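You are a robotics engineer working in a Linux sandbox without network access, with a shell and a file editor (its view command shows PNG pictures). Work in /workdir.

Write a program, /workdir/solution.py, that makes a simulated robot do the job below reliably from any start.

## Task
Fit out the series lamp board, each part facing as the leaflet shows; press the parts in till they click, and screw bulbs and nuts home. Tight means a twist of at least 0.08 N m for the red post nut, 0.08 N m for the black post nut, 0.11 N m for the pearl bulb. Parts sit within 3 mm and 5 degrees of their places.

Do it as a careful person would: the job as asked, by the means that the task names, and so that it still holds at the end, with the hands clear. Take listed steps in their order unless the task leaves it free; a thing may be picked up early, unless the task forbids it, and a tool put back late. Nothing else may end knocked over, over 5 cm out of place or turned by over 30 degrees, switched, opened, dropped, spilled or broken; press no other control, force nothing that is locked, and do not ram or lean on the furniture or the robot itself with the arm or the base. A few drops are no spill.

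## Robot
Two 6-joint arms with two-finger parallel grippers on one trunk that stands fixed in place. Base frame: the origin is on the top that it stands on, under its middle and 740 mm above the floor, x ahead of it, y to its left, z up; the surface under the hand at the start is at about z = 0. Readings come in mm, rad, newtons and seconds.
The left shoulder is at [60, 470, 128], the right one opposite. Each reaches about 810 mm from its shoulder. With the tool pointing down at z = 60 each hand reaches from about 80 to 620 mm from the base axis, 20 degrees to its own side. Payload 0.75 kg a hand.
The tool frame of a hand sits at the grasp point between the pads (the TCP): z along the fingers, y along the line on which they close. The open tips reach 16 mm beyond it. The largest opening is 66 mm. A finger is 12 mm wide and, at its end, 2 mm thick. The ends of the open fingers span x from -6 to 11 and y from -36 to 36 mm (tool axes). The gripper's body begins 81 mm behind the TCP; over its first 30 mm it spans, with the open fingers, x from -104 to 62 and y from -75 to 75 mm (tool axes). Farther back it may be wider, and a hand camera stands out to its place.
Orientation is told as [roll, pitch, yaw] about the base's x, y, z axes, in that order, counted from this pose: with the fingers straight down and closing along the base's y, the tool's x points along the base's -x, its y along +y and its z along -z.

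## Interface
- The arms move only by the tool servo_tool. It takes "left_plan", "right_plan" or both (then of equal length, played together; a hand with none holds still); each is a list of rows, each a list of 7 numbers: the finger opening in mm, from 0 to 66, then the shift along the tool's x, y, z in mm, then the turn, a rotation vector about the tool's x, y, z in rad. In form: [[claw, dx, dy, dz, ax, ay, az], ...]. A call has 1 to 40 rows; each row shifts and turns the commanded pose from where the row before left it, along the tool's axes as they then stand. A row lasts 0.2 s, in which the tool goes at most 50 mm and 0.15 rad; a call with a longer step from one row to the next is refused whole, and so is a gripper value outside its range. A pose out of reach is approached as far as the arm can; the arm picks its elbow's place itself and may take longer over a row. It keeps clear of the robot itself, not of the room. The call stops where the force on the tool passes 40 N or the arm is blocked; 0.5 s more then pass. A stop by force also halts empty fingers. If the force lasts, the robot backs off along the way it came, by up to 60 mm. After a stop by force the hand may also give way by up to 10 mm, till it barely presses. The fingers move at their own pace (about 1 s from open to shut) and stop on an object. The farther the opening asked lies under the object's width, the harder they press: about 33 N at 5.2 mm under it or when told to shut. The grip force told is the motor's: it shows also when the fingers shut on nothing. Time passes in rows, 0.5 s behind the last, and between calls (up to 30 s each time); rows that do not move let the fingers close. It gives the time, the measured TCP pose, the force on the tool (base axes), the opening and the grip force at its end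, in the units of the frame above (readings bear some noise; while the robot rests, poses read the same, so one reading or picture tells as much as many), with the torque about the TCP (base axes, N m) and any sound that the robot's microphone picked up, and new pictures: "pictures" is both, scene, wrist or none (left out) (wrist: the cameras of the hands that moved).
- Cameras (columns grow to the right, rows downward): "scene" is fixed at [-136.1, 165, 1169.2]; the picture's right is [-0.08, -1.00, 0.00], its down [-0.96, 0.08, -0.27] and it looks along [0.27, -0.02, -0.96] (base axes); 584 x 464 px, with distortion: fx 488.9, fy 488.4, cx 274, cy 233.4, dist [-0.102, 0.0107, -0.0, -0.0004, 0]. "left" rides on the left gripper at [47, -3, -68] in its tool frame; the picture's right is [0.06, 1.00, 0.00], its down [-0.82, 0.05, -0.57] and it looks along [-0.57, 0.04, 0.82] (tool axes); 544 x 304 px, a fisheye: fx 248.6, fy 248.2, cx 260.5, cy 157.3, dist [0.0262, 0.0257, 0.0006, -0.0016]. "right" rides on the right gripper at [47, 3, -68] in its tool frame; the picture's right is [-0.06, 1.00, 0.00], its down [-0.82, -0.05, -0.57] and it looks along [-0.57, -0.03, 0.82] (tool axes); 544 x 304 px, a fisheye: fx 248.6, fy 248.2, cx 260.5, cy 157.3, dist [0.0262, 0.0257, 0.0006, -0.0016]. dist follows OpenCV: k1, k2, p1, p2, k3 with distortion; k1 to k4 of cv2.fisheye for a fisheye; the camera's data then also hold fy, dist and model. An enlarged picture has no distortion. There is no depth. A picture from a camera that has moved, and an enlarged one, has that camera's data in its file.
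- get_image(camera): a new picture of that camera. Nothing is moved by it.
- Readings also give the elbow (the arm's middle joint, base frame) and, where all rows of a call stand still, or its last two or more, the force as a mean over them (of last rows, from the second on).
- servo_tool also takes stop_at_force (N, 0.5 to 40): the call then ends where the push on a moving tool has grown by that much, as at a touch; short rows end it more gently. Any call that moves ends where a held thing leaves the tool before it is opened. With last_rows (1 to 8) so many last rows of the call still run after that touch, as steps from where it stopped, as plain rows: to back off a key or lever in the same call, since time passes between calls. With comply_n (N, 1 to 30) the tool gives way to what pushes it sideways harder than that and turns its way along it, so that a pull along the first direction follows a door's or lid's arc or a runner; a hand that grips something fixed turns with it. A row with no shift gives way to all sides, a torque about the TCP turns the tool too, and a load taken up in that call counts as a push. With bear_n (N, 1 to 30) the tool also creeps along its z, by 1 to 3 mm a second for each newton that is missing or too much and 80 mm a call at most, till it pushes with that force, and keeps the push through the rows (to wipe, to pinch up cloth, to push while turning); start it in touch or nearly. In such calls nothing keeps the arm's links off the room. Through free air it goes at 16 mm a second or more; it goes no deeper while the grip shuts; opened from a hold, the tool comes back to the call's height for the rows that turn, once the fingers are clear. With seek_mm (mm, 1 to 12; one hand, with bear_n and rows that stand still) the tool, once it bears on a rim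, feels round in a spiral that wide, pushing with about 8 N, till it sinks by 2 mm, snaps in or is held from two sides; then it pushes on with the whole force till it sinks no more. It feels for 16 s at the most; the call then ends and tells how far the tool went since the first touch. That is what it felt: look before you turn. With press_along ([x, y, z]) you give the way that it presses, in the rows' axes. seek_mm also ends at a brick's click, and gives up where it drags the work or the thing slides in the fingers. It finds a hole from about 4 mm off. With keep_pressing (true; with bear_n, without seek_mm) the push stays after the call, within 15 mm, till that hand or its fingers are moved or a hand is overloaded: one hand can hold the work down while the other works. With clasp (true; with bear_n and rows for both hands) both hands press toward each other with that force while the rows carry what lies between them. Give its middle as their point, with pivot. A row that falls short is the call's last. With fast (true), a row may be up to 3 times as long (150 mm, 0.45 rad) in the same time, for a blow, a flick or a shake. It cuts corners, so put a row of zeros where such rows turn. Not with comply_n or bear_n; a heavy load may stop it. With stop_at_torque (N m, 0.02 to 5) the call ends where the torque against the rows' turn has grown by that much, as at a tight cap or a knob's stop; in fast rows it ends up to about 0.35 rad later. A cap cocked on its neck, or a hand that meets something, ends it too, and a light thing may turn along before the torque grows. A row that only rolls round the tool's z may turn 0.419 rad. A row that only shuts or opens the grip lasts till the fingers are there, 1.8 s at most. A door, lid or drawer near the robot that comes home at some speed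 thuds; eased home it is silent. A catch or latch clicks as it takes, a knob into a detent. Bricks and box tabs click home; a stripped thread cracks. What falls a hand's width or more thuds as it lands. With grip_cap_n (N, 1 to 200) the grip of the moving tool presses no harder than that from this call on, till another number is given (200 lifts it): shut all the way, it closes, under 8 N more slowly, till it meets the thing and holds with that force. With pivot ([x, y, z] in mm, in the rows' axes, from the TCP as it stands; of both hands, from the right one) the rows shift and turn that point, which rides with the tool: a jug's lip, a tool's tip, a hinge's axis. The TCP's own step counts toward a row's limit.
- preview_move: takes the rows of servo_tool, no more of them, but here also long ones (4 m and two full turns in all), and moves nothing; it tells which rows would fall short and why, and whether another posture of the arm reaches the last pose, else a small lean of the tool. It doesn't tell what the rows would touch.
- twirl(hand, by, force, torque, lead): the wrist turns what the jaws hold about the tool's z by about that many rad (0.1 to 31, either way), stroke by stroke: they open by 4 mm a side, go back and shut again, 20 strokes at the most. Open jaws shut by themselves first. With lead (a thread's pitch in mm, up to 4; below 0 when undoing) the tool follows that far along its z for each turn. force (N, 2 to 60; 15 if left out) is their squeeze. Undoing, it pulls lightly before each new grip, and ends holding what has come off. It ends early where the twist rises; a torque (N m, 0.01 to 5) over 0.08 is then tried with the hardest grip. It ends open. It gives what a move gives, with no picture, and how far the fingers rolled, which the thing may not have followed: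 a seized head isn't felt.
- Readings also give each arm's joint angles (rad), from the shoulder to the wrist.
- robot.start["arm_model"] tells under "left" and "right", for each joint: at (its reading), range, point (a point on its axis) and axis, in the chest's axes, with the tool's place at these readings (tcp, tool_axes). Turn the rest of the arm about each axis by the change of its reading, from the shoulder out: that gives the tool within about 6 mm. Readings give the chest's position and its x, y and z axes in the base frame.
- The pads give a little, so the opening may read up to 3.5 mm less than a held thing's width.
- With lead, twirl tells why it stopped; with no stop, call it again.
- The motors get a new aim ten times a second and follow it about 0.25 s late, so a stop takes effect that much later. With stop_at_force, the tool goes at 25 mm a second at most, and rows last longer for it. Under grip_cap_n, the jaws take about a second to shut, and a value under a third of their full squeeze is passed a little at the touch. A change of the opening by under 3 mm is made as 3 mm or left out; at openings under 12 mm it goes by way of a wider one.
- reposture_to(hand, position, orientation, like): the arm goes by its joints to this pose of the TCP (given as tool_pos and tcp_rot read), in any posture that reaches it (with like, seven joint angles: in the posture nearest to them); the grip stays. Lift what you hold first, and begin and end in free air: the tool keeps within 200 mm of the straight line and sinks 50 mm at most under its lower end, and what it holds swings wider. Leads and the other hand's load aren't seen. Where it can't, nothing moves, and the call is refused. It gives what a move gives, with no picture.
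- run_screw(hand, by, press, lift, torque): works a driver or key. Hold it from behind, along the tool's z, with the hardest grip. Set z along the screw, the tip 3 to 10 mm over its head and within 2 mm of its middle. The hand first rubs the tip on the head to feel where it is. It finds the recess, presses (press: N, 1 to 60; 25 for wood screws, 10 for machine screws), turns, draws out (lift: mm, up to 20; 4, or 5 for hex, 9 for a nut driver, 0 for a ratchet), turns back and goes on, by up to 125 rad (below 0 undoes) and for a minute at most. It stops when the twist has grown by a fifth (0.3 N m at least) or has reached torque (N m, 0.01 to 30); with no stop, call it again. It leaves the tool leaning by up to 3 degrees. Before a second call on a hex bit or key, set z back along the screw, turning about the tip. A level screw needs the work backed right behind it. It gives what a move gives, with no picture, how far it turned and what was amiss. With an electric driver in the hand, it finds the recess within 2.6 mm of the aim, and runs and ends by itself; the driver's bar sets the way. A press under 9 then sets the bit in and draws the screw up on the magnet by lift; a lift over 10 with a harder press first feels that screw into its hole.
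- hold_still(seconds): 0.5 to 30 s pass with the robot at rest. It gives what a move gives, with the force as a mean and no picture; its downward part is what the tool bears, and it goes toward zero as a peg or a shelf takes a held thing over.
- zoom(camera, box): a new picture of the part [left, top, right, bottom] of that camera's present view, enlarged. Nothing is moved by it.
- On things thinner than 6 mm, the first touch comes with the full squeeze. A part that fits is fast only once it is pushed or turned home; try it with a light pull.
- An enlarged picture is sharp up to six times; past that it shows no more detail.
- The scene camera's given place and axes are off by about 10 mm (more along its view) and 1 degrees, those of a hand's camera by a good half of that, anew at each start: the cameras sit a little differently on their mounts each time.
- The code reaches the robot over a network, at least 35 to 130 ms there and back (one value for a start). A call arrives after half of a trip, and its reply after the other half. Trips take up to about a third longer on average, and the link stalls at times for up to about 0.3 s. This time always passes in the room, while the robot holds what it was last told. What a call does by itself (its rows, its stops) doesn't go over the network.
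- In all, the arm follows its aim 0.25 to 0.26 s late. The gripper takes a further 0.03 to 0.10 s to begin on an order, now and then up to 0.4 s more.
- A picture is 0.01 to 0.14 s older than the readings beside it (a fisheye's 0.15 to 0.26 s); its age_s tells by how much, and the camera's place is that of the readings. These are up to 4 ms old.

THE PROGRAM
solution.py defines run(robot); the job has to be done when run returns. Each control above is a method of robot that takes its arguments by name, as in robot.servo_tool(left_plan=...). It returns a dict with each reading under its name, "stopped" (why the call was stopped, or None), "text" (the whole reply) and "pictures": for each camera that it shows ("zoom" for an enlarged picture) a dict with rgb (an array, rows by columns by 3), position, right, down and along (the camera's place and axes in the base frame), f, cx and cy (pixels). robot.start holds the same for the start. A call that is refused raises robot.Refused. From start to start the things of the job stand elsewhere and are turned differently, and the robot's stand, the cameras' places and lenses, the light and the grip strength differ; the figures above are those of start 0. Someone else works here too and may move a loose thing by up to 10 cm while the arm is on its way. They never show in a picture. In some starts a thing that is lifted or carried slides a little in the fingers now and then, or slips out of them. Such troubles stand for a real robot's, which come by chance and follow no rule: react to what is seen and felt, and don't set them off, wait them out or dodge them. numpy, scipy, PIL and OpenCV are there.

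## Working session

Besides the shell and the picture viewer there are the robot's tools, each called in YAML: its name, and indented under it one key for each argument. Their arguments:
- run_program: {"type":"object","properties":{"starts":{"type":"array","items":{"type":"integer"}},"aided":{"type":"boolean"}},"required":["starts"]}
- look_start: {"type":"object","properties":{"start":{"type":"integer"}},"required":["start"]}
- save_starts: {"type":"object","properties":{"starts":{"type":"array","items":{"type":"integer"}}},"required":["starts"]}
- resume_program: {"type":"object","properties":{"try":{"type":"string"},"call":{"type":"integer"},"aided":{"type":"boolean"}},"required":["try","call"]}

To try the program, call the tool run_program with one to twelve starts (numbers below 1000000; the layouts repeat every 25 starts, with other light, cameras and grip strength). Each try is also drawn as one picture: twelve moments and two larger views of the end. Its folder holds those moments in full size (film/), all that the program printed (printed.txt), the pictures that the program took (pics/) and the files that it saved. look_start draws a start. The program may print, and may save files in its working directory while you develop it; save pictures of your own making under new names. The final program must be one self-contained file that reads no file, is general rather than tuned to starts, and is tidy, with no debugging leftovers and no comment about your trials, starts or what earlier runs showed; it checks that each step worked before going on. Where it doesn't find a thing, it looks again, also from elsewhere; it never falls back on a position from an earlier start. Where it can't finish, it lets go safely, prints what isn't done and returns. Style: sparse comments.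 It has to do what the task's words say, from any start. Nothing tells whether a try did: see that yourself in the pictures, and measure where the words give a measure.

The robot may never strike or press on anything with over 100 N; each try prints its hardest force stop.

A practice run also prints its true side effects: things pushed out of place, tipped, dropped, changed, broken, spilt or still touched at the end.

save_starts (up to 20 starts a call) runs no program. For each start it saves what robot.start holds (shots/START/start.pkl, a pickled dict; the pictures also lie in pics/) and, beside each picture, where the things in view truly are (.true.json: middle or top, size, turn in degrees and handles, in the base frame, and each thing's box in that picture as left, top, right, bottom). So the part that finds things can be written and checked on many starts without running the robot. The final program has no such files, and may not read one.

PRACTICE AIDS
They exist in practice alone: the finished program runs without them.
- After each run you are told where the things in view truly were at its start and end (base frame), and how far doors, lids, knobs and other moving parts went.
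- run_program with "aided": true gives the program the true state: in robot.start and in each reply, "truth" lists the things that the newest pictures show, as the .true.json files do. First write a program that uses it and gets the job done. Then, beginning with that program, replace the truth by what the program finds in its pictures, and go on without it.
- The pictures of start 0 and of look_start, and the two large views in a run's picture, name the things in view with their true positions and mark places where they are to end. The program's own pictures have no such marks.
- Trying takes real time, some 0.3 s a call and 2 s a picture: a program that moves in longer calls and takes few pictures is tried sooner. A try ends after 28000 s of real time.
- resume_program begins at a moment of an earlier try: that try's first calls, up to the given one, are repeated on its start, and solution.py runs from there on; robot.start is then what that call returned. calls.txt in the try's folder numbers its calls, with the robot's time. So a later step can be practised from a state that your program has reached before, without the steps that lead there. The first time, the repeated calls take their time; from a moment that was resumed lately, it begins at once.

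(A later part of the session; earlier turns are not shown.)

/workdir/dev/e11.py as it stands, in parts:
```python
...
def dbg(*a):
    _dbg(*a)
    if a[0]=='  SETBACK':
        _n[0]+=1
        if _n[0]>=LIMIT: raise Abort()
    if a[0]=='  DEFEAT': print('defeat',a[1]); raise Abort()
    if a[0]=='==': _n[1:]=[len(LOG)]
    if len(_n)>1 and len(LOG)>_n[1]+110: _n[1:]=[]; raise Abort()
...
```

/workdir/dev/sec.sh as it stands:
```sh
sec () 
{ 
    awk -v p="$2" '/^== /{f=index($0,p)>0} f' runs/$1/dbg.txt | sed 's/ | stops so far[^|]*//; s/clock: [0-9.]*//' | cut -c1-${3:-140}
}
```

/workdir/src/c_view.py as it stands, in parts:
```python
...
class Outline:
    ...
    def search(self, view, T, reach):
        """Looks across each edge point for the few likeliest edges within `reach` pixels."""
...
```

```bash
cd /workdir && cat src/k_job.py
```

```text
# ---------------------------------------------------------------- looking round

CELLS = np.stack(np.meshgrid(np.arange(-20, 601, 20.0), np.arange(-580, 581, 20.0), [0.0], indexing="ij"), -1)[:, :, 0]


def gaze(eye, target, yaw, mount):
    """The tool, turned by about `yaw`, with its camera at `eye` and the target in view beyond the fingertips."""
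    R = upright(eye, yaw)[:3, :3]
    sight, wanted = R @ (-np.sin(0.3), 0, np.cos(0.3)), unit(np.asarray(target, float) - eye)
    axis = np.cross(sight, wanted)
    R = turn(unit(axis) * min(np.arctan2(norm(axis), sight @ wanted), 0.55)) @ R
    return pose(eye - R @ mount[:3, 3], R)


def bearing(v):
    return float(np.arctan2(v[1], v[0]))


def around(p, radius):
    return ring(2 * radius, p[2], p[0], p[1], 8)


class Scout:
    """Moves the arms about and keeps track of what stands where."""

    def __init__(self, robot):
        self.robot = robot
        self.scene = Eye(robot, "scene")
        self.scene.camera = self.scene.lens.told
        self.arms = [Arm(robot, "left"), Arm(robot, "right")]
        self.room = Room(self.arms)
        self.working = self.load = self.sought = None
        self.hints, self.mistaken, self.has_bearings = [], [], False

    # ---- getting about

    def cross(self, arm, goal, rest):
        carried = self.load.points if self.load and self.load.arm is arm else None
        arm.follow(self.room.crossing(arm, goal, carried), rest)

    def park(self, arm):
        self.cross(arm, upright(arm.shoulder + (250, -30 * arm.chain.sign, 130), 0), 1)

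    def make_way(self, arm):
        if self.working not in (None, arm):
            self.park(self.working)
        self.working = arm

    def travel(self, arm, goal):
        self.make_way(arm)
        self.cross(arm, goal, 2)

    # ---- the board

    def fixed_shapes(self, eye):
        """The board, the leaflet, the robot's feet and the fingers in a camera's axes."""
        shapes = [(self.room.shape, self.room.board), (LEAFLET, self.room.leaflet), (MAST, shift(*self.room.mast[:2]))]
        shapes += [(FOOT, shift(*arm.shoulder[:2])) for arm in self.arms]
        return [(shape, inv(eye.camera) @ T) for shape, T in shapes if T is not None] + eye.in_the_way()

    def locate_board(self):
        """Finds the board and the leaflet; the room's axes are laid so that the board stands flat where it is seen."""
        view = self.scene.look()
        fit = find_board(view, self.scene.camera, self.room.shape)
        dbg("board by scene", fit.score)
        keep("scene", view)
        if fit.score > 0.35:
            seen = self.scene.camera @ fit.T
            close = self.scene.look(apply(seen, rect(390, 230, TOP)))
            finer = fit_pose(close, self.room.shape, fit.T, np.array([30, 30, 20, 0.02, 0.02, 0.08]), 6,
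                             inv(self.scene.camera) @ flat(*seen[:2, 3], yaw_of(seen)), about=(0, 0, TOP))
            dbg("finer", finer.score, deg(untwist(inv(fit.T) @ finer.T)))
            self.room.board = flat(*seen[:2, 3], yaw_of(seen))
            self.scene.camera = self.room.board @ inv(finer.T)
        plain, leaflet = find_leaflet(view, self.scene.camera)
        dbg("leaflet", plain, leaflet[:3, 3])
        self.room.leaflet = leaflet if plain > 0.45 else None

    def follow_board(self):
        """Looks from afar where the board has got to."""
        self.make_way(None)
        room, camera = self.room, self.scene.camera
        view = self.scene.look(around(room.board[:3, 3], 330))
        fit = find_board(view, camera, room.shape)
        seen = camera @ fit.T
        fit = fit_pose(view, room.shape, fit.T, np.array([30, 30, 0.5, 0.002, 0.002, 0.08]), 6,
                       inv(camera) @ levelled(seen, 0.0), about=(0, 0, TOP))
        dbg("    board anew", fit.score, deg(untwist(inv(room.board) @ camera @ fit.T)))
        if fit.score > 0.35:
            room.board = levelled(camera @ fit.T, 0.0)

    def sight_board(self, arm, reach, spread):
        """The board's fit in a hand's picture, and the point of the board under the hand."""
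        view, load = arm.look(), self.load
        if not (arm.knows_fingers or load):
            arm.sight_fingers(view)
        about = np.r_[np.clip(apply(inv(self.room.board), arm.tool[:3, 3])[:2], (-170, -90), (170, 90)), TOP]
        others = arm.in_the_way() + ([(load.kind.shape, inv(arm.camera) @ load.T)] if load else [])
        T = inv(arm.camera) @ self.room.board
        fit = find_pose(view, self.room.shape, T, np.array(spread), reach, others, about=about)
        n = keep("board", view, T=fit.T, cam=arm.camera, q=arm.q, side=arm.name, op=arm.opening, mount=arm.calibration.mount())
        dbg("    board", n, fit.score, fit.count, deg(untwist(inv(pose(about)) @ inv(T) @ fit.T @ pose(about))))
        return fit, about

    def note_board(self, arm, fit, about):
        arm.calibration.add(arm.q, self.room.board, fit, about, [0.25] * 3 + [0.0015] * 3)

    def calibrate(self, arm):
        """Learns the arm's errors from its fingers and from the board, seen in several postures."""
        room, mount = self.room, arm.calibration.mount()
        centre = np.array([280.0, 0.0, TOP]) if room.board is None else apply(room.board, UP * TOP)
        way = unit((centre - arm.shoulder) * (1, 1, 0))
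        self.travel(arm, gaze(arm.shoulder + 330 * way + 250 * UP, centre, bearing(way), mount))
        view = arm.look()
        if not arm.knows_fingers:
            arm.sight_fingers(view)
        fit = find_board(view, arm.camera, room.shape, arm.in_the_way())
        keep("first", view, T=fit.T, cam=arm.camera, q=arm.q, side=arm.name, op=arm.opening, mount=arm.calibration.mount())
        dbg("    first", fit.score, room.board is not None and deg(untwist(inv(room.board) @ arm.camera @ fit.T)))
        if fit.score > 0.35:
            if room.board is None:
                seen = arm.camera @ fit.T
                room.board = flat(*seen[:2, 3], yaw_of(seen))
            self.note_board(arm, fit, UP * TOP)
        if room.board is None:
            return
        if room.leaflet is None:
            plain, leaflet = find_leaflet(view, arm.camera)
            room.leaflet = leaflet if plain > 0.35 else None
        centre = apply(room.board, UP * TOP)
        near = apply(room.board, np.r_[np.clip(apply(inv(room.board), arm.shoulder)[:2], (-130, -50), (130, 50)), TOP])
        way, inward, side = unit((near - arm.shoulder) * (1, 1, 0)), bearing(centre - near), arm.chain.sign
        out = min(norm((near - arm.shoulder)[:2]), 480)
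        far = unit((centre - arm.shoulder) * (1, 1, 0)) * min(norm((centre - arm.shoulder)[:2]), 540)
        for T in (upright(arm.shoulder + out * way + 15 * UP, inward - 1.2 * side),
                  upright(arm.shoulder + far + 15 * UP, bearing(far) - 1.9 * side),
                  upright(arm.shoulder + out * way + 35 * UP, inward + 1.0 * side),
                  gaze(arm.shoulder + 190 * way + 95 * UP, near, bearing(way), mount)):
            self.travel(arm, T)
            fit, about = self.sight_board(arm, 36, [10, 10, 10, 0.04, 0.04, 0.04])
            if fit.score > 0.42 and fit.count > 150:
                self.note_board(arm, fit, about)

    def get_bearings(self):
        for arm in self.arms:
            self.park(arm)
        self.locate_board()
        for arm in self.arms:
            self.calibrate(arm)
        self.has_bearings = self.room.board is not None

    # ---- the loose things

    def surplus(self, kind):
        """How many more of a kind are known than there have to be."""
        known = [thing.kind for thing in self.room.things] + [kind for kind, _ in self.room.fitted]
        return known.count(kind) - max(len(kind.places), 1)

    def lacking(self, kinds):
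        return [kind for kind in kinds if self.surplus(kind) < 0]

    @property
    def missing(self):
        return self.sought is not None and self.surplus(self.sought) < 0

    def trusted(self, least):
        """The things seen plainly; while a part is missing, it may pass for one of a kind that is too numerous."""
        return [thing for thing in self.room.things
                if thing.quality > least and not (self.missing and self.surplus(thing.kind) > 0)]

    def note(self, thing):
        """Of two sightings at one spot the better is kept."""
        room = self.room
        dbg("    seen", thing.kind.name, thing.quality, thing.T[:3, 3], yaw_of(thing.T) * 57.3, "tilt", np.degrees(np.arccos(min(thing.T[2, 2], 1))))
        rivals = [other for other in room.things if norm((other.middle - thing.middle)[:2]) < 22]
        better = self.trusted(thing.quality) if thing.kind is self.sought else room.things
        if not any(other.quality >= thing.quality and other in better for other in rivals):
            room.things = [other for other in room.things if other not in rivals] + [thing]

    def note_things(self, eye, view):
        """Notes the new things in a picture, and hints of where the part sought may lie."""
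        room, camera, others = self.room, eye.camera, self.fixed_shapes(eye)
        keep("scan", view, cam=eye.camera, eye=eye.name, board=room.board, leaflet=room.leaflet,
             op=getattr(eye, "opening", 0), mount=eye.calibration.mount() if eye is not self.scene else None,
             things=[(t.kind.name, t.T, t.quality) for t in room.things], fitted=[(k.name, p) for k, p in room.fitted])
        level = levels(view, camera)
        for thing in find_things(view, camera, level, others, self.trusted(0.68)):
            if thing.quality > 0.52 and room.is_table(thing.middle):
                self.note(thing)
        if self.missing:
            hints = find_fallen(view, camera, level, others, self.trusted(0.6), self.sought, room.board)
            dbg("    hints", eye.name, [(round(t.quality, 2), t.middle.round().tolist()) for t in hints])
            self.hints += [hint for hint in hints if room.is_table(hint.middle)]

    def scan(self, eye, spot, radius):
        """Looks round a spot of the table; gives the cells of the table that need no further look."""
        view = eye.look(around(spot, radius))
        self.note_things(eye, view)
        pixels = view.project(apply(inv(eye.camera), CELLS))
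        clear = ~covered(view, self.fixed_shapes(eye))
        if eye is self.scene:
            level = levels(view, eye.camera)
            clear &= (np.abs(level - 0.98) < 0.2).all(2)
        clear = cv2.erode(clear.astype(np.uint8), np.ones((9, 9) if eye is self.scene else (41, 41)))
        u, v = np.moveaxis(np.clip(pixels, 0, view.size - 1).astype(int), -1, 0)
        return view.inside(pixels, 30) & (clear[v, u] > 0)

    def scan_by_hand(self, spot, turned=0.0, height=370.0):
        """Looks at a spot from high up and aslant, since dark things glare when seen from straight above."""
        arm = min(self.arms, key=lambda arm: norm(arm.shoulder[:2] - spot[:2]) - 40 * (arm is self.working))
        foot, over = arm.shoulder * (1, 1, 0), height - spot[2]
        for swing in turned + np.array([0, 0.7, -0.7, 1.4, -1.4, 2.0, -2.0]) if abs(turned) < 1 else (turned, -turned):
            yaw = bearing(spot - foot) + np.clip(swing, -2.2, 2.2)
            eye = apply(flat(*spot[:2], yaw), (-0.32 * over, 0, 0))
            if norm(eye - foot) > 190 and norm(eye) > 210 and eye[0] > 0:
                break
        eye = foot + unit(eye - foot) * np.clip(norm(eye - foot), 190, 560 - 0.43 * height)
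        eye[0] = max(eye[0], np.sqrt(max(210 ** 2 - eye[1] ** 2, 0)))
        for z in height + np.arange(0, 200, 25):
            T = gaze(eye + z * UP, spot, yaw, arm.calibration.mount())
            if gap(apply(arm.within_reach(T), hand_points(66.0)), self.room.blocks() + self.room.own_blocks()) > 20:
                break
        arm.claw = 66.0
        self.travel(arm, T)
        return self.scan(arm, spot, 0.5 * over - 15 * (over < 220))

    def examine(self, hint):
        """Looks closely where the part sought seems to lie; it has to be plain, or the same from two sides."""
        seen = []
        for k, turned in enumerate((0.0, 1.3, -1.3)):
            earlier = list(self.hints)
            self.scan_by_hand(hint.middle, turned, hint.floor + 190 + 0.4 * hint.kind.size[0])
            near = [new for new in self.hints[len(earlier):] if norm(new.middle - hint.middle) < 40]
            self.hints = earlier + [new for new in self.hints[len(earlier):] if new.quality > 0.55 and new not in near]
            if not self.missing or (k and not seen and not near):
                break
            if near:
                hint = max(near, key=lambda new: new.quality)
                same = [old for old in seen
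                        if norm(old.middle - hint.middle) < 8 and abs(old.T[:3, 2] @ hint.T[:3, 2]) > 0.9]
                if hint.quality > 0.68 or same:
                    best = max(same + [hint], key=lambda thing: thing.quality)
                    return self.note(Thing(best.kind, levelled(best.T, 0.0) if best.standing else best.T))
                seen.append(hint)
        self.mistaken.append(hint.middle)

    def follow_hints(self, least, count):
        for _ in range(count):
            self.hints = [hint for hint in self.hints if all(norm(hint.middle - spot) > 18 for spot in self.mistaken)]
            self.hints.sort(key=lambda hint: hint.quality)
            if self.missing and self.hints and self.hints[-1].quality > least:
                self.examine(self.hints.pop())
        if not self.missing:
            self.hints = []

    def search(self, spot, heights=(270.0, 400.0)):
        """Looks for the part that has gone astray: round a spot first, then on the board and all over the table."""
        for middle, height in [(spot, height) for height in heights] + [(self.room.board[:3, 3], 400.0)]:
            self.follow_hints(0.5, 2)
            if self.missing:
                self.scan_by_hand(middle * (1, 1, 0), height=height)
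        self.follow_hints(0.3, 3)
        if self.missing:
            self.survey([self.sought])

    def survey(self, kinds, turned=0.0):
        """Searches the table for these kinds: from afar, then with a hand wherever the view was blocked.

        With the hands `turned`, it's a second search: by hand alone, and trusting no kind of which too many are known.
        """
        self.make_way(None)
        if turned:
            self.mistaken = []
            self.room.things = [thing for thing in self.room.things if self.surplus(thing.kind) <= 0]
        cells = CELLS.reshape(-1, 3)
        unseen = np.min([block.distance(cells) for block in self.room.blocks() + self.room.own_blocks()], 0) > 12
        unseen &= np.min([np.linalg.norm(cells - arm.shoulder, axis=1) for arm in self.arms], 0) < 660
        unseen = unseen.reshape(CELLS.shape[:2])
        for x in (120, 460):
            for y in (-470, -160, 160, 470):
                if self.lacking(kinds) and not turned:
                    unseen &= ~self.scan(self.scene, (x, y, 0), 200)
        for thing in self.room.things:
            unseen &= thing.block().distance(cells).reshape(unseen.shape) > 20
        for _ in range(20):
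            self.follow_hints(0.5, 2)
            dbg("  lacking", [k.name for k in self.lacking(kinds)], unseen.sum())
            if not (self.lacking(kinds) and unseen.any()):
                break
            crowd = ndimage.gaussian_filter(unseen.astype(float), 3.0, mode="constant") * unseen
            spot = cells[crowd.argmax()]
            unseen &= ~self.scan_by_hand(spot, turned) & (np.linalg.norm(CELLS - spot, axis=2) > 45)
        self.follow_hints(0.3, 6)
```

```bash
cd /workdir && cat src/d_models.py | sed -n 60,191p
```

```text
def bore_below(d):
    return decal(ring(d, 0, n=16), "bore", 2).moved(pose(rot=DOWN_AXES))


def knob_solids():
    return [drum(26, 0, 10.5, "black", walls="shade"), Solid([ring(26, 10.5), ring(23, 18.1)], "black", lines=[1]),
            decal(rect(2.2, 9.5, 18.4, 0, 6.6), "white", 3), bore_below(5.6)]


def fuse_solids():
    return [box(34, 12, 0, 9, "brass", lines=[], uprights=False), cushion(46, 18, 8.6, 15, 1.3, "white"),
            cushion(36, 14, 14.7, 28.8, 2.05, "white")]


def rack_solids():
    return [box(220, 50, 0, 20, "beech")] + [decal(ring(28.6, 20, x), "pit") for x in (-75, 0, 75)]


def bulb_solids():
    globe = [ring(44.4 * np.cos(a), 52.7 + 22.2 * np.sin(a)) for a in np.radians(np.linspace(-42, 86, 11))]
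    return [Solid([ring(22, 0), ring(24.6, 2), ring(24.6, 23.6)], "steel", lines=[0, 1]),
            Solid([ring(25.8, 23.6), ring(32.5, 37.8)], "white", lines=[0]), Solid(globe, "white", lines=range(1, 11))]


def nut_solids(colour):
    return [drum(16.8, 0, 18, colour), decal(ring(6.4, 18, n=16), "bore", 2), bore_below(6.4)]


def finger_solids(opening):
    sections = ((35.8, 17.3, -30, -0.7, 13.25), (10, 1.55, 16, 3, 0.68))
    fingers = [Solid([rect(w, l, z, x, s * (opening / 2 + y)) for w, l, z, x, y in sections], "finger", lines=[1])
               for s in (1, -1)]
    return fingers + [box(137, 145, -34, -30, "finger", -51.5, s * (opening / 2 + 77.5), lines=[], uprights=False)
                      for s in (1, -1)]


def resting_faces(solids, middle):
    """The outward normals of the faces on which a body can lie."""
    corners = np.concatenate([s.rings.reshape(-1, 3) for s in solids if np.ptp(s.rings[..., 2]) > 1])
    hull = ConvexHull(corners)
    a, b, c = np.moveaxis(corners[hull.simplices], 1, 0)
    normals, offsets = hull.equations[:, :3], hull.equations[:, 3]
    feet = middle - normals * (normals @ middle + offsets)[:, None]
    area = np.linalg.norm(np.cross(b - a, c - a), axis=1)
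    width = area / np.linalg.norm([b - a, c - b, a - c], axis=2).max(0)
    return normals[((feet @ normals.T + offsets).max(1) < 0.8) & (area > 24) & (width > 1.7)]


class Kind:
    """A sort of thing, the ways to hold it, and its places on the board.

    It looks the same after a turn by `period` (0: any turn), and no tilt beyond `upset` has to be told apart.
    Its bottom meets the board at the height `entry`, sinks freely to `rest` and is home at `seat`.
    A grip is (turn, width, height of the contact, length of finger beyond the contact);
    a thread is (pitch, turns from end to end, twist that counts as tight in N m).
    """

    def __init__(self, name, solids, hue, period=2 * np.pi, grips=(), places=(), entry=TOP, seat=TOP, thread=None,
                 upset=np.pi):
        self.name, self.hue, self.period, self.grips, self.places = name, hue, period, grips, places
        self.entry, self.seat, self.thread, self.upset = entry, seat, thread, upset
        self.rest = seat + (thread[0] * thread[1] if thread else 2.0)
        corners = np.concatenate([s.rings.reshape(-1, 3) for s in solids])
        self.size = np.r_[2 * np.abs(corners[:, :2]).max(0), corners[:, 2].max()]
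        self.middle = UP * self.size[2] / 2
        self.round = len(solids[0].rings[0]) > 4
        spacing = float(np.clip(self.size.max() / 55, 0.4, 1.5))
        self.shape, self.whole = Shape(solids, spacing), Shape([s.edged() for s in solids], spacing, 0.45)
        self.corners = np.r_[rect(*self.size[:2], 0), rect(*self.size)]
        self.hover = 6.0 if self.size[0] > 100 else 3.0
        self.rests = resting_faces(solids, self.middle)
        self.tipping = np.arctan2(np.ptp(solids[0].rings[0, :, :2], axis=0).min(), 1.1 * self.size[2])

    def yaws(self, step):
        return np.arange(0, max(self.period - 1e-6, 1e-6), step)

    def falls(self):
        """The turns in which it may lie after a fall."""
        ways = np.arange(0, self.period or 1, np.pi / 2)
        tilts = [turn((t, 0, 0)) @ turn((0, 0, way)) for t in (0, 0.6, 1.2, 1.7, 2.4, np.pi) if t <= self.upset
                 for way in (ways if 0 < t < np.pi else ways[:1])]
        return [turn((0, 0, yaw)) @ tilt for tilt in tilts for yaw in np.arange(24) * np.pi / 12]

    def lowest(self, T):
        return float((self.whole.points @ T[2, :3]).min() + T[2, 3])

    def lying(self, rot, x, y, floor):
        """Its pose when turned by `rot`, with its middle over (x, y) and its lowest point on the level `floor`."""
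        middle = rot @ self.middle
        return pose((x - middle[0], y - middle[1], floor - self.lowest(pose(rot=rot))), rot)

    def lookalike_turns(self):
        """The turns after which only its marks tell a difference."""
        return [] if self.round else self.yaws(np.pi / 2 if abs(self.size[0] - self.size[1]) < 5 else np.pi)[1:]


def square_grips(across_y, across_x, height):
    return [(k * np.pi / 2, across_x if k % 2 else across_y, height, 4.0) for k in range(4)]


def round_grips(width, height, depth, count=16):
    return [(k * 2 * np.pi / count, width, height, depth) for k in range(count)]


SWITCH = Kind("switch module", switch_solids(), "light", grips=square_grips(40, 22, 18.5),
              places=[(-135, -62), (-107, -62), (-79, -62)], seat=37)
PILOT = Kind("pilot lamp module", module_solids() + [box(16.8, 32.8, 24, 25.3, "red")], "light", np.pi,
             square_grips(40, 22, 18.5), [(-51, -62)], seat=37)
SOCKET = Kind("three-pin module", socket_solids(), "light", grips=square_grips(40, 44, 18.5), places=[(-12, -62)],
              seat=37)
COVER = Kind("cover plate", cover_solids(), "teal", grips=[(0, 58, 5.5, 3), (np.pi, 58, 5.5, 3)],
             places=[(-68, -62)], entry=61, upset=0)
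VOLTMETER = Kind("voltmeter", voltmeter_solids(), "light", grips=round_grips(50.4, 19, 4.5), places=[(68, 63)], seat=36)
AMMETER = Kind("ammeter", ammeter_solids(), "light", grips=square_grips(48, 48, 19), places=[(138, 63)], seat=36)
KNOB = Kind("knob", knob_solids(), "dark", grips=round_grips(26, 7.5, 4), places=[(20, 4)], entry=58, seat=48)
FUSE = Kind("fuse carrier", fuse_solids(), "light", np.pi, square_grips(14, 36, 21.5), [(-135, 4), (-60, 4)],
            entry=60, seat=51)
RED_NUT, BLACK_NUT = (Kind(colour + " nut", nut_solids(colour), hue, 0, round_grips(16.8, 10, 5), [(x, 4)],
                           entry=65, seat=53, thread=(1.0, 6, 0.08), upset=1.7)
                      for colour, hue, x in (("red", "red", 85), ("black", "dark", 140)))
BULB = Kind("bulb", bulb_solids(), "light", 0, round_grips(44, 52.5, 14) + round_grips(44, 52.5, 26),
            [(-70, 63), (-140, 63), (0, 63)], entry=76, seat=56.5, thread=(3.6, 2.5, 0.11))
RACK = Kind("rack", rack_solids(), "yellow", np.pi)

STEPS = [[SWITCH, PILOT, SOCKET], [COVER], [VOLTMETER, AMMETER], [KNOB, FUSE], [RED_NUT, BLACK_NUT], [BULB]]
KINDS = [kind for step in STEPS for kind in step] + [RACK]
FOOT = Shape([drum(211, 0, 10, "black", n=8).moved(flat(0, 0, np.pi / 8)), drum(130, 10, 76, "black")], 8.0)
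MAST = Shape([drum(104, 0, 70, "steel")], 8.0)
LEAFLET = Shape([box(1, 420, 0, 297, "white").moved(twist([0, 0, 0, 0, np.pi / 6, 0]))], 8.0)
```

```bash
cd /workdir && cat > dev/snugs.py <<'E'
import sys,glob,re
for d in sorted(sum([glob.glob(f'runs/{r}_start*') for r in sys.argv[1:]],[])):
    try: L=open(d+'/dbg.txt').read().splitlines()
    except: continue
    cur=None; seq=[]; out=[]
    for l in L:
        if 'ENGAGED' in l:
            out.append([]) 
        m=re.search(r'snug (\S+)',l)
        if m: seq.append(float(m.group(1)))
        elif seq:
            out[-1].append(seq); seq=[]
    print(d[5:],' | '.join(' ; '.join('%d:%.2f,%.2f(max %.2f)'%(len(s),s[-2] if len(s)>1 else 0,s[-1],max(s)) for s in o) for o in out))
E
python3 dev/snugs.py 035 033
```

```text
033_start18 3:0.19,0.26(max 0.26) | 2:0.20,0.21(max 0.21) | 16:0.01,-0.01(max 0.09) ; 16:0.11,0.07(max 0.11) ; 2:0.21,0.68(max 0.68) | 1:0.00,0.38(max 0.38) | 1:0.00,0.30(max 0.30)
033_start28 2:0.24,0.20(max 0.24) | 7:0.15,0.28(max 0.28) | 5:0.21,0.32(max 0.32) | 1:0.00,0.29(max 0.29) | 2:0.27,0.85(max 0.85)
033_start31 4:0.15,0.23(max 0.23) | 16:0.14,0.10(max 0.14) | 2:0.24,0.47(max 0.47) | 2:0.21,0.41(max 0.41) | 1:0.00,0.32(max 0.32)
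033_start32 7:0.19,0.20(max 0.20) | 2:0.22,0.29(max 0.29) | 1:0.00,0.31(max 0.31) | 1:0.00,0.45(max 0.45) | 4:0.20,0.43(max 0.43)
033_start33 8:0.20,0.25(max 0.25) | 8:0.19,0.26(max 0.26) | 2:0.26,0.70(max 0.70) | 3:0.25,0.62(max 0.62) | 3:0.19,0.59(max 0.59)
033_start34 9:0.19,0.20(max 0.20) | 5:0.15,0.27(max 0.27) | 1:0.00,0.35(max 0.35) | 1:0.00,0.28(max 0.28) | 1:0.00,0.38(max 0.38)
033_start35 2:0.23,0.29(max 0.29) | 4:0.15,0.25(max 0.25) | 1:0.00,0.33(max 0.33) | 2:0.27,0.75(max 0.75) | 1:0.00,0.33(max 0.33)
033_start36 2:0.28,0.28(max 0.28) | 8:0.20,0.20(max 0.20) | 6:0.17,0.44(max 0.44) | 2:0.27,0.70(max 0.70) | 3:0.20,0.28(max 0.28)
033_start37 1:0.00,0.32(max 0.32) | 9:0.20,0.20(max 0.20) | 1:0.00,0.36(max 0.36) | 1:0.00,0.43(max 0.43) | 2:0.26,0.30(max 0.30)
033_start38 2:0.18,0.30(max 0.30) | 2:0.23,0.21(max 0.23) | 16:0.04,-0.00(max 0.07) ; 16:0.04,0.03(max 0.05) ; 16:0.02,0.02(max 0.06) ; 16:-0.01,0.00(max 0.06) | 1:0.00,0.34(max 0.34) | 2:0.28,0.62(max 0.62)
033_start39 6:0.17,0.20(max 0.20) | 2:0.25,0.28(max 0.28) | 1:0.00,0.33(max 0.33) | 1:0.00,0.34(max 0.34) | 16:0.19,0.20(max 0.20)
033_start9 7:0.24,0.33(max 0.33) | 2:0.27,0.39(max 0.39) | 1:0.00,0.89(max 0.89) | 1:0.00,0.38(max 0.38) | 1:0.00,0.29(max 0.29)
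035_start40 2:0.22,0.25(max 0.25) | 8:0.17,0.31(max 0.31) | 1:0.00,0.32(max 0.32) | 3:0.17,0.37(max 0.37) | 2:0.14,0.41(max 0.41)
035_start41 8:0.18,0.20(max 0.20) | 2:0.23,0.25(max 0.25) | 2:0.16,0.36(max 0.36) | 6:0.15,0.36(max 0.36) | 1:0.00,0.34(max 0.34)
035_start43 1:0.00,0.33(max 0.33) | 2:0.24,0.31(max 0.31) | 2:0.25,0.41(max 0.41) | 1:0.00,0.30(max 0.30) | 1:0.00,0.32(max 0.32)
035_start44 15:0.20,0.25(max 0.25) | 7:0.17,0.23(max 0.23) | 1:0.00,0.34(max 0.34) | 1:0.00,0.31(max 0.31) | 1:0.00,0.39(max 0.39)
035_start50 7:0.17,0.19(max 0.19) | 2:0.25,0.26(max 0.26) | 1:0.00,0.29(max 0.29) | 3:0.16,0.63(max 0.63) | 6:0.16,0.50(max 0.50)
035_start51 6:0.19,0.18(max 0.19) | 4:0.19,0.24(max 0.24) | 1:0.00,0.29(max 0.29) | 4:0.23,0.44(max 0.44) | 6:0.18,0.33(max 0.33)
035_start52 2:0.20,0.22(max 0.22) | 2:0.21,0.19(max 0.21) | 1:0.00,0.35(max 0.35) | 3:0.22,0.22(max 0.22) | 5:0.21,0.37(max 0.37)
035_start53 1:0.00,0.29(max 0.29) | 2:0.24,0.18(max 0.24) | 3:0.22,0.31(max 0.31) | 1:0.00,0.31(max 0.31) | 4:0.18,0.46(max 0.46)
035_start54 3:0.15,0.22(max 0.22) | 2:0.19,0.22(max 0.22) | 16:0.00,0.03(max 0.06) ; 6:0.19,0.45(max 0.45) | 3:0.22,0.62(max 0.62) | 2:0.22,0.30(max 0.30)
035_start55 4:0.18,0.19(max 0.19) | 5:0.25,0.35(max 0.35) | 1:0.00,0.35(max 0.35) | 1:0.00,0.30(max 0.30) | 4:0.19,0.39(max 0.39)
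035_start56 5:0.19,0.28(max 0.28) | 2:0.25,0.25(max 0.25) | 2:0.26,0.62(max 0.62) | 9:0.21,0.32(max 0.32) | 2:0.14,0.48(max 0.48)
035_start57 5:0.17,0.23(max 0.23) | 5:0.21,0.26(max 0.26) | 2:0.28,0.50(max 0.50) | 1:0.00,0.28(max 0.28) | 1:0.00,0.40(max 0.40)
```

```bash
cd /workdir && . dev/sec.sh; sec 035_start41 "red nut" 150 | tail -45; grep -n "ROLL_FRICTION" src/*.py; ls dev | tr '\n' ' '
```

```text
      bear 5 [9.9, 15.6, 8.9] 
      at [-0.33 -0.49 64.68 -0.85 -0.12 -0.26]
      bear 5 [7.4, 10.3, 6.6]  | the right tool went since the first touch: [-1.6, -2.7, -5.8] | stopped in row 8 (right hand): it sank and bears agai
      at [ 0.05  2.22 58.71 -1.77  0.11 -0.26]
      bear 5 [6.5, 10.7, 7.9] 
      at [ 0.01  2.28 58.71 -1.89  0.11 -0.27]
      ENGAGED 156.95 board 89.72
      turned 2.99 left 34.71 [ 0.68 -3.08 -0.45] 14.90 0.04 
      back [-0.37 -0.98 -5.63]
      settled 2 [-0.02  0.37 -1.94]
      shut 14.90 [-0.33  0.58 -2.24]
      turned 5.68 left 29.03 [ 0.73 -0.73 -1.66] 14.90 0.01 
      back [ 0.28 -0.    0.44]
      settled 0 [ 0.28 -0.    0.44]
      shut 15.20 [-0.21  0.17  0.54]
      turned 5.68 left 23.34 [0.83 0.05 0.82] 14.90 -0.01 
      back [ 0.28 -0.03  1.64]
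      settled 0 [ 0.28 -0.03  1.64]
      shut 15.50 [-0.1   0.27  1.63]
      turned 5.68 left 17.66 [ 0.82 -0.16  1.42] 14.90 0.02 
      back [-0.26 -0.1   1.05]
      settled 0 [-0.26 -0.1   1.05]
      shut 15.50 [-0.35  0.08  1.04]
      turned 5.67 left 11.99 [ 0.81 -0.57  1.42] 15.20 0.01 
      back [-0.16  0.74  1.34]
      settled 0 [-0.16  0.74  1.34]
      shut 15.80 [0.5  0.63 0.92]
      turned 5.68 left 6.31 [1.01 0.52 0.79] 15.80 0.06 
      back [0.48 0.18 1.41]
      settled 0 [0.48 0.18 1.41]
      shut 15.50 [-0.37 -0.34  0.44]
      turned 4.79 left 1.52 [ 2.3  -0.48  0.21] 15.20 0.04 
      turned 0.90 left 0.61 [ 0.79 -0.88  0.31] 15.20 0.04 
      back [-0.65  0.04 -0.09]
      settled 0 [-0.65  0.04 -0.09]
      shut 14.90 [-0.32  0.04 -0.2 ]
      turned 0.78 left -0.16 [-0.7   1.11 -0.  ] 14.90 -0.19  | stopped in row 10 (right hand): the torque grew by the amount asked; the commanded pos
      snug 0.12
      snug 0.11
      snug 0.17
      snug 0.12
      snug 0.13
      snug 0.15
      snug 0.18
      snug 0.20
src/g_arm.py:5:ROLL_FRICTION = 0.04
src/l_work.py:407:            twists.append(-arm.read[:3, 2] @ arm.reading("ft_torque") - ROLL_FRICTION)
b6.pkl base0.py common.py dims.py e1.py e10.py e11.py e12.py e13.py e14.py e15.py e16.py e17.py e2.py e3.py e4.py e5.py e6.py e7.py e8.py e9.py env.py fits6.pkl held.py hooks.py lint.py mont.py obs6.pkl raw.py rect0.py rev.py sec.sh show.py snugs.py strip.py sub.py sum.sh t1.py t10.py t11.py t12.py t13.py t14.py t15.py t16.py t17.py t18.py t19.py t2.py t20.py t21.py t22.py t23.py t24.py t25.py t26.py t27.py t28.py t29.py t3.py t30.py t31.py t32.py t33.py t34.py t35.py t36.py t37.py t38.py t39.py t4.py t40.py t41.py t42.py t43.py t44.py t45.py t46.py t47.py t48.py t49.py t5.py t50.py t51.py t52.py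 t6.py t7.py t8.py t9.py truth.py 
```

```bash
cd /workdir && cat src/g_arm.py
```

```text
# ---------------------------------------------------------------- moving an arm

TIP = np.array([0.0, 0.0, 16.0])
FULL_STRETCH = 602.0
ROLL_FRICTION = 0.04


class Setback(Exception):
    """A step didn't work and has to be begun anew."""


class Defeat(Exception):
    """A step can't be done."""


def upright(p, yaw):
    """The tool pointing down at p; at yaw 0 its camera is on the robot's side."""
    return pose(p, turn((0, 0, yaw)) @ DOWN_AXES)


def rolled_like(T, other):
    return T @ flat(0, 0, yaw_of(inv(T) @ other))


def between(A, B, t):
    return pose(A[:3, 3] + t * (B[:3, 3] - A[:3, 3]), A[:3, :3] @ turn(t * rotvec(inv(A) @ B)))


class Eye:
    """A camera whose place in the room is `self.camera`."""

    def __init__(self, robot, name):
        self.robot, self.name = robot, name
        self.lens = View(robot.start["pictures"][name])

    def look(self, points=None, widest=150):
        """A new picture, enlarged round the given points of the room."""
        if points is None:
            reply = self.robot.get_image(camera=self.name)
        else:
            uv = self.lens.project(apply(inv(self.camera), points))
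            lo, hi = np.maximum(uv.min(0), 0), np.minimum(uv.max(0), self.lens.size)
            half = float(np.clip((hi - lo).max() / 2, 45, widest))
            middle = np.clip((lo + hi) / 2, half, self.lens.size - half)
            reply = self.robot.zoom(camera=self.name, box=[int(v) for v in np.r_[middle - half, middle + half]])
        return View(next(iter(reply["pictures"].values())))

    def in_the_way(self):
        return []


class Arm(Eye):
    """Poses given to an arm are true ones. Its commands lead each joint by what friction and weight take."""

    def __init__(self, robot, side):
        super().__init__(robot, side)
        self.chain, self.clicked = Chain(side), False
        self.take(robot.start)
        self.calibration = Calibration(self.chain, inv(self.read) @ self.lens.told)
        self.claw, self.aim, self.knows_fingers = 66.0, None, False
        self.sight_fingers(self.lens)

    def reading(self, key):
        return self.reply[f"{self.name}_{key}"]

    def take(self, reply):
        self.reply = reply
        rot = Rotation.from_euler("xyz", self.reading("tcp_rot")).as_matrix() @ DOWN_AXES
        self.read = pose(self.reading("tool_pos"), rot)
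        self.q = self.chain.inverse(self.read)
        self.opening = self.reading("opening")
        for sound in re.findall("snap|click|pop", str(reply.get("heard"))):
            self.clicked = sound != "pop"
        dbg_heard(reply)

    def rest_at(self, aim):
        self.aim, self.heading, self.bias, self.moved = aim, np.zeros(6), np.zeros(6), np.zeros(6, bool)

    def relax(self):
        """Commands the very pose that is read, so that the arm stops pushing."""
        position, orientation, like = (self.reading(key) for key in ("tool_pos", "tcp_rot", "joint angles"))
        self.rest_at(self.read)
        try:
            self.take(self.robot.reposture_to(hand=self.name, position=position, orientation=orientation, like=like))
        except self.robot.Refused as refusal:
            dbg("      relax refused", refusal)

    @property
    def tool(self):
        return self.calibration.tool(self.q)

    @property
    def camera(self):
        return self.tool @ self.calibration.mount()

    @property
    def shoulder(self):
        return apply(self.calibration.base(), self.chain.shoulder)

    def stretch(self, T):
        """The wrist's distance from the shoulder."""
        return norm(apply(T, -HAND * UP) - self.shoulder)

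    def within_reach(self, T, limit=FULL_STRETCH, point=TIP):
        """T, leaning about a point of the tool as far as the arm's length asks for."""
        tip = apply(T, point)
        axis = unit(np.cross(tip - self.shoulder, UP))
        for _ in range(6):
            excess = self.stretch(T) - limit
            if excess < 0.2:
                break
            T = pose(tip) @ pose(rot=turn(axis * min(excess / 190, 0.2))) @ pose(-tip) @ T
        return T

    def joints(self, T):
        return self.calibration.joints(self.within_reach(T))

    def near_foot(self, T):
        return norm((T[:3, 3] - self.shoulder)[:2]) < 175

    def raised(self, T, height):
        """T, higher by so much: straight up, but along the fingers near the arm's own foot."""
        return shift(*height * (T[:3, 2] / T[2, 2] if self.near_foot(T) else UP)) @ T

    def friction(self, q):
        """How far each joint trails a command that moves on, and how far its load bends it."""
        load = gravity_torques(self.chain.frames(q))
        band = np.array([0.003, 0.0065 + 0.0019 * abs(load[0]), 0.0075, 0.003, 0.003, 0.003])
        return band, np.r_[0, 0.0028 * load[0], 0.0015 * load[1], 0, 0, 0]

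    def rows(self, start, poses, longest=(48.0, 0.145)):
        rows = []
        for goal in poses:
            step = untwist(inv(start) @ goal)
            n = int(max(norm(step[:3]) / longest[0], norm(step[3:]) / longest[1])) + 1
            way = [between(start, goal, i / n) for i in range(n + 1)]
            rows += [[self.claw] + untwist(inv(a) @ b).tolist() for a, b in zip(way, way[1:])]
            start = goal
        return rows

    def still(self, count):
        return [[self.claw, 0, 0, 0, 0, 0, 0]] * count

    def call(self, rows, **options):
        self.take(self.robot.servo_tool(**{self.name + "_plan": rows}, **options))
        return self.reply

    def follow(self, way, rest=1, takeup=1.0):
        """Goes through the joint angles in `way`, taking up each joint's slack where it turns round."""
        if self.aim is None:
            self.relax()
        start = at = self.q
        band, sag = self.friction(start)
        lead = self.chain.inverse(self.aim) - start + sag
        heading = np.where(self.moved, self.heading, np.clip((lead - self.bias) / band, -1, 1))
        bias, commands = lead - heading * band, []
        for q in way:
            pull = np.clip((q - at) / 0.002, -1, 1)
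            heading = heading + takeup * np.abs(pull) * (np.sign(pull) - heading)
            bias = bias * np.exp(-np.abs(q - at).max() / 0.3)
            band, sag = self.friction(q)
            commands.append(self.chain.forward(q + heading * band - sag + bias))
            at = q
        rows = self.rows(self.aim, commands) + self.still(rest)
        self.aim = commands[-1]
        for i in range(0, len(rows), 40):
            reply = self.call(rows[i:i + 40])
            if reply["stopped"] or "out of reach" in reply["text"]:
                dbg("      HALT", said(reply))
                self.relax()
                if reply["stopped"]:
                    raise Setback(reply["stopped"])
                return
        self.heading, self.bias, self.moved = heading, bias, np.abs(self.q - start) > 0.008
        track(self, start, way, heading, rest, len(rows))

    def line(self, T, step=30.0, start=None):
        start = self.tool if start is None else start
        d = untwist(inv(start) @ T)
        n = int(max(norm(d[:3]) / step, norm(d[3:]) / 0.12)) + 1
        return [self.joints(between(start, T, (i + 1) / n)) for i in range(n)]

    def move(self, T, step=30.0, rest=1):
        self.follow(self.line(T, step), rest)

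    def miss(self, T, point=TIP, askance=0.018):
        """How far the tool's `point` is from where it would be with the tool at T, and whether the tool is askew."""
        T, tool = self.within_reach(T, point=point), self.tool
        return apply(T, point) - apply(tool, point), norm(rotvec(inv(T) @ tool)) > askance

    def mending(self, T, miss, point):
        """Joint angles that mend a small miss. Near full stretch the shoulder moves in jerks, so it is spared."""
        if self.stretch(T) < 590:
            return self.joints(shift(*miss) @ self.tool)
        free = np.eye(6)[[0, 2, 4]] * 0.001
        slopes = [apply(self.calibration.tool(self.q + step), point) - apply(self.tool, point) for step in free]
        q = self.q + np.linalg.solve(np.transpose(slopes), miss) @ free
        return q if self.stretch(self.calibration.tool(q)) < FULL_STRETCH + 1 else self.joints(T)

    def settle(self, T, tolerance, height, tries, point=TIP, askance=0.018):
        """Nudges the tool to T; gives the miss."""
        for k in range(tries + 1):
            miss, askew = self.miss(T, point, askance)
            if k == tries or (norm(miss[:2]) < tolerance and abs(miss[2]) < height and not askew):
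                dbg("      settled", k, miss)
                return miss
            self.follow([self.joints(T) if askew else self.mending(T, miss, point)], takeup=0.6)

    def lower(self, T, beyond, *aim):
        """Goes down to T in short steps, each mending the miss of the last, and on `beyond` unless it is borne."""
        step, stuck, T = 2.8, 0, shift(z=-beyond) @ T
        miss, askew = self.miss(T, *aim)
        while miss[2] < -1.2 and stuck < (2 if miss[2] > -beyond - 2.5 else 5):
            before, rest = miss[2], shift(z=max(-miss[2] - step, 0))
            self.follow([self.joints(rest @ (T if askew else shift(*miss) @ self.tool))], takeup=0.6)
            miss, askew = self.miss(T, *aim)
            stuck = stuck + 1 if miss[2] - before < 0.7 else 0
            dbg("        lower", miss, askew)

    def can_go(self, *poses):
        """Asks the robot whether the arm gets through these poses without meeting itself."""
        if self.aim is None:
            self.relax()
        q, way = self.chain.inverse(self.aim), []
        for T in poses:
            goal = self.joints(T)
            n = int(np.abs(goal - q).max() / 0.6) + 1
            way += [self.chain.forward(q + (goal - q) * (i + 1) / n) for i in range(n)]
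            q = goal
        try:
            reply = self.robot.preview_move(**{self.name + "_plan": self.rows(self.aim, way, (1000.0, 3.0))})
        except self.robot.Refused:
            return True
        dbg("      preview", reply["text"][:150])
        return "meet" not in reply["text"]

    def grip(self, opening):
        self.claw = float(np.clip(opening, 0, 66))
        self.call(self.still(1))

    def bear(self, force, rows=8, **options):
        """Presses straight down."""
        self.aim = None
        reply = self.call(self.still(rows), bear_n=force, press_along=(-self.tool[2, :3]).tolist(), **options)
        dbg("      bear", force, reply[self.name + "_force"], said(reply))

    @property
    def roll(self):
        """The last joint's angle, clockwise as the hand looks."""
        return self.chain.sign * self.q[5]

    def spin(self, angle, step=0.41, T=None, lead=0.0, rest=0, **options):
        """Rolls the hand on a thread of pitch `lead`; with T, it first floats there amid the joints' slack."""
        rows, n = [], int(abs(angle) / step) + 1
        if T is not None:
            q = np.r_[self.joints(T)[:5], self.chain.inverse(self.aim)[5]]
            goal = self.chain.forward(q - self.friction(q)[1])
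            rows = self.rows(self.aim, [goal])
            self.rest_at(goal)
        roll = np.array([0, 0, lead / (2 * np.pi), 0, 0, 1]) * angle
        reply = self.call(rows + [[self.claw] + (roll / n).tolist()] * n + self.still(rest), **options)
        self.rest_at(self.aim @ twist(roll))
        if reply["stopped"]:
            self.relax()
        return reply

    def sight_fingers(self, view):
        """Learns the camera's place on the hand from the fingers in a picture."""
        (fingers, T), = self.in_the_way()
        fit = max((find_pose(view, fingers, shift(z=depth) @ T, np.array([4] * 3 + [0.005] * 3), 28, about=TIP)
                   for depth in (0, -7, 7, -14, 14)), key=lambda fit: fit.score)
        dbg("fingers", fit.score, deg(untwist(inv(T) @ fit.T)))
        if fit.score > 0.72:
            self.calibration.add(None, np.eye(4), fit, TIP, [0.3, 0.15, 0.3, 0.01, 0.005, 0.005])
            self.knows_fingers = True

    def look(self, points=None, widest=150):
        view = super().look(points, widest)
        self.q = self.chain.inverse(view.told @ inv(self.calibration.told_mount))
        return view

    def in_the_way(self):
        return [(Shape(finger_solids(self.opening), 0.7), inv(self.calibration.mount()))]
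```

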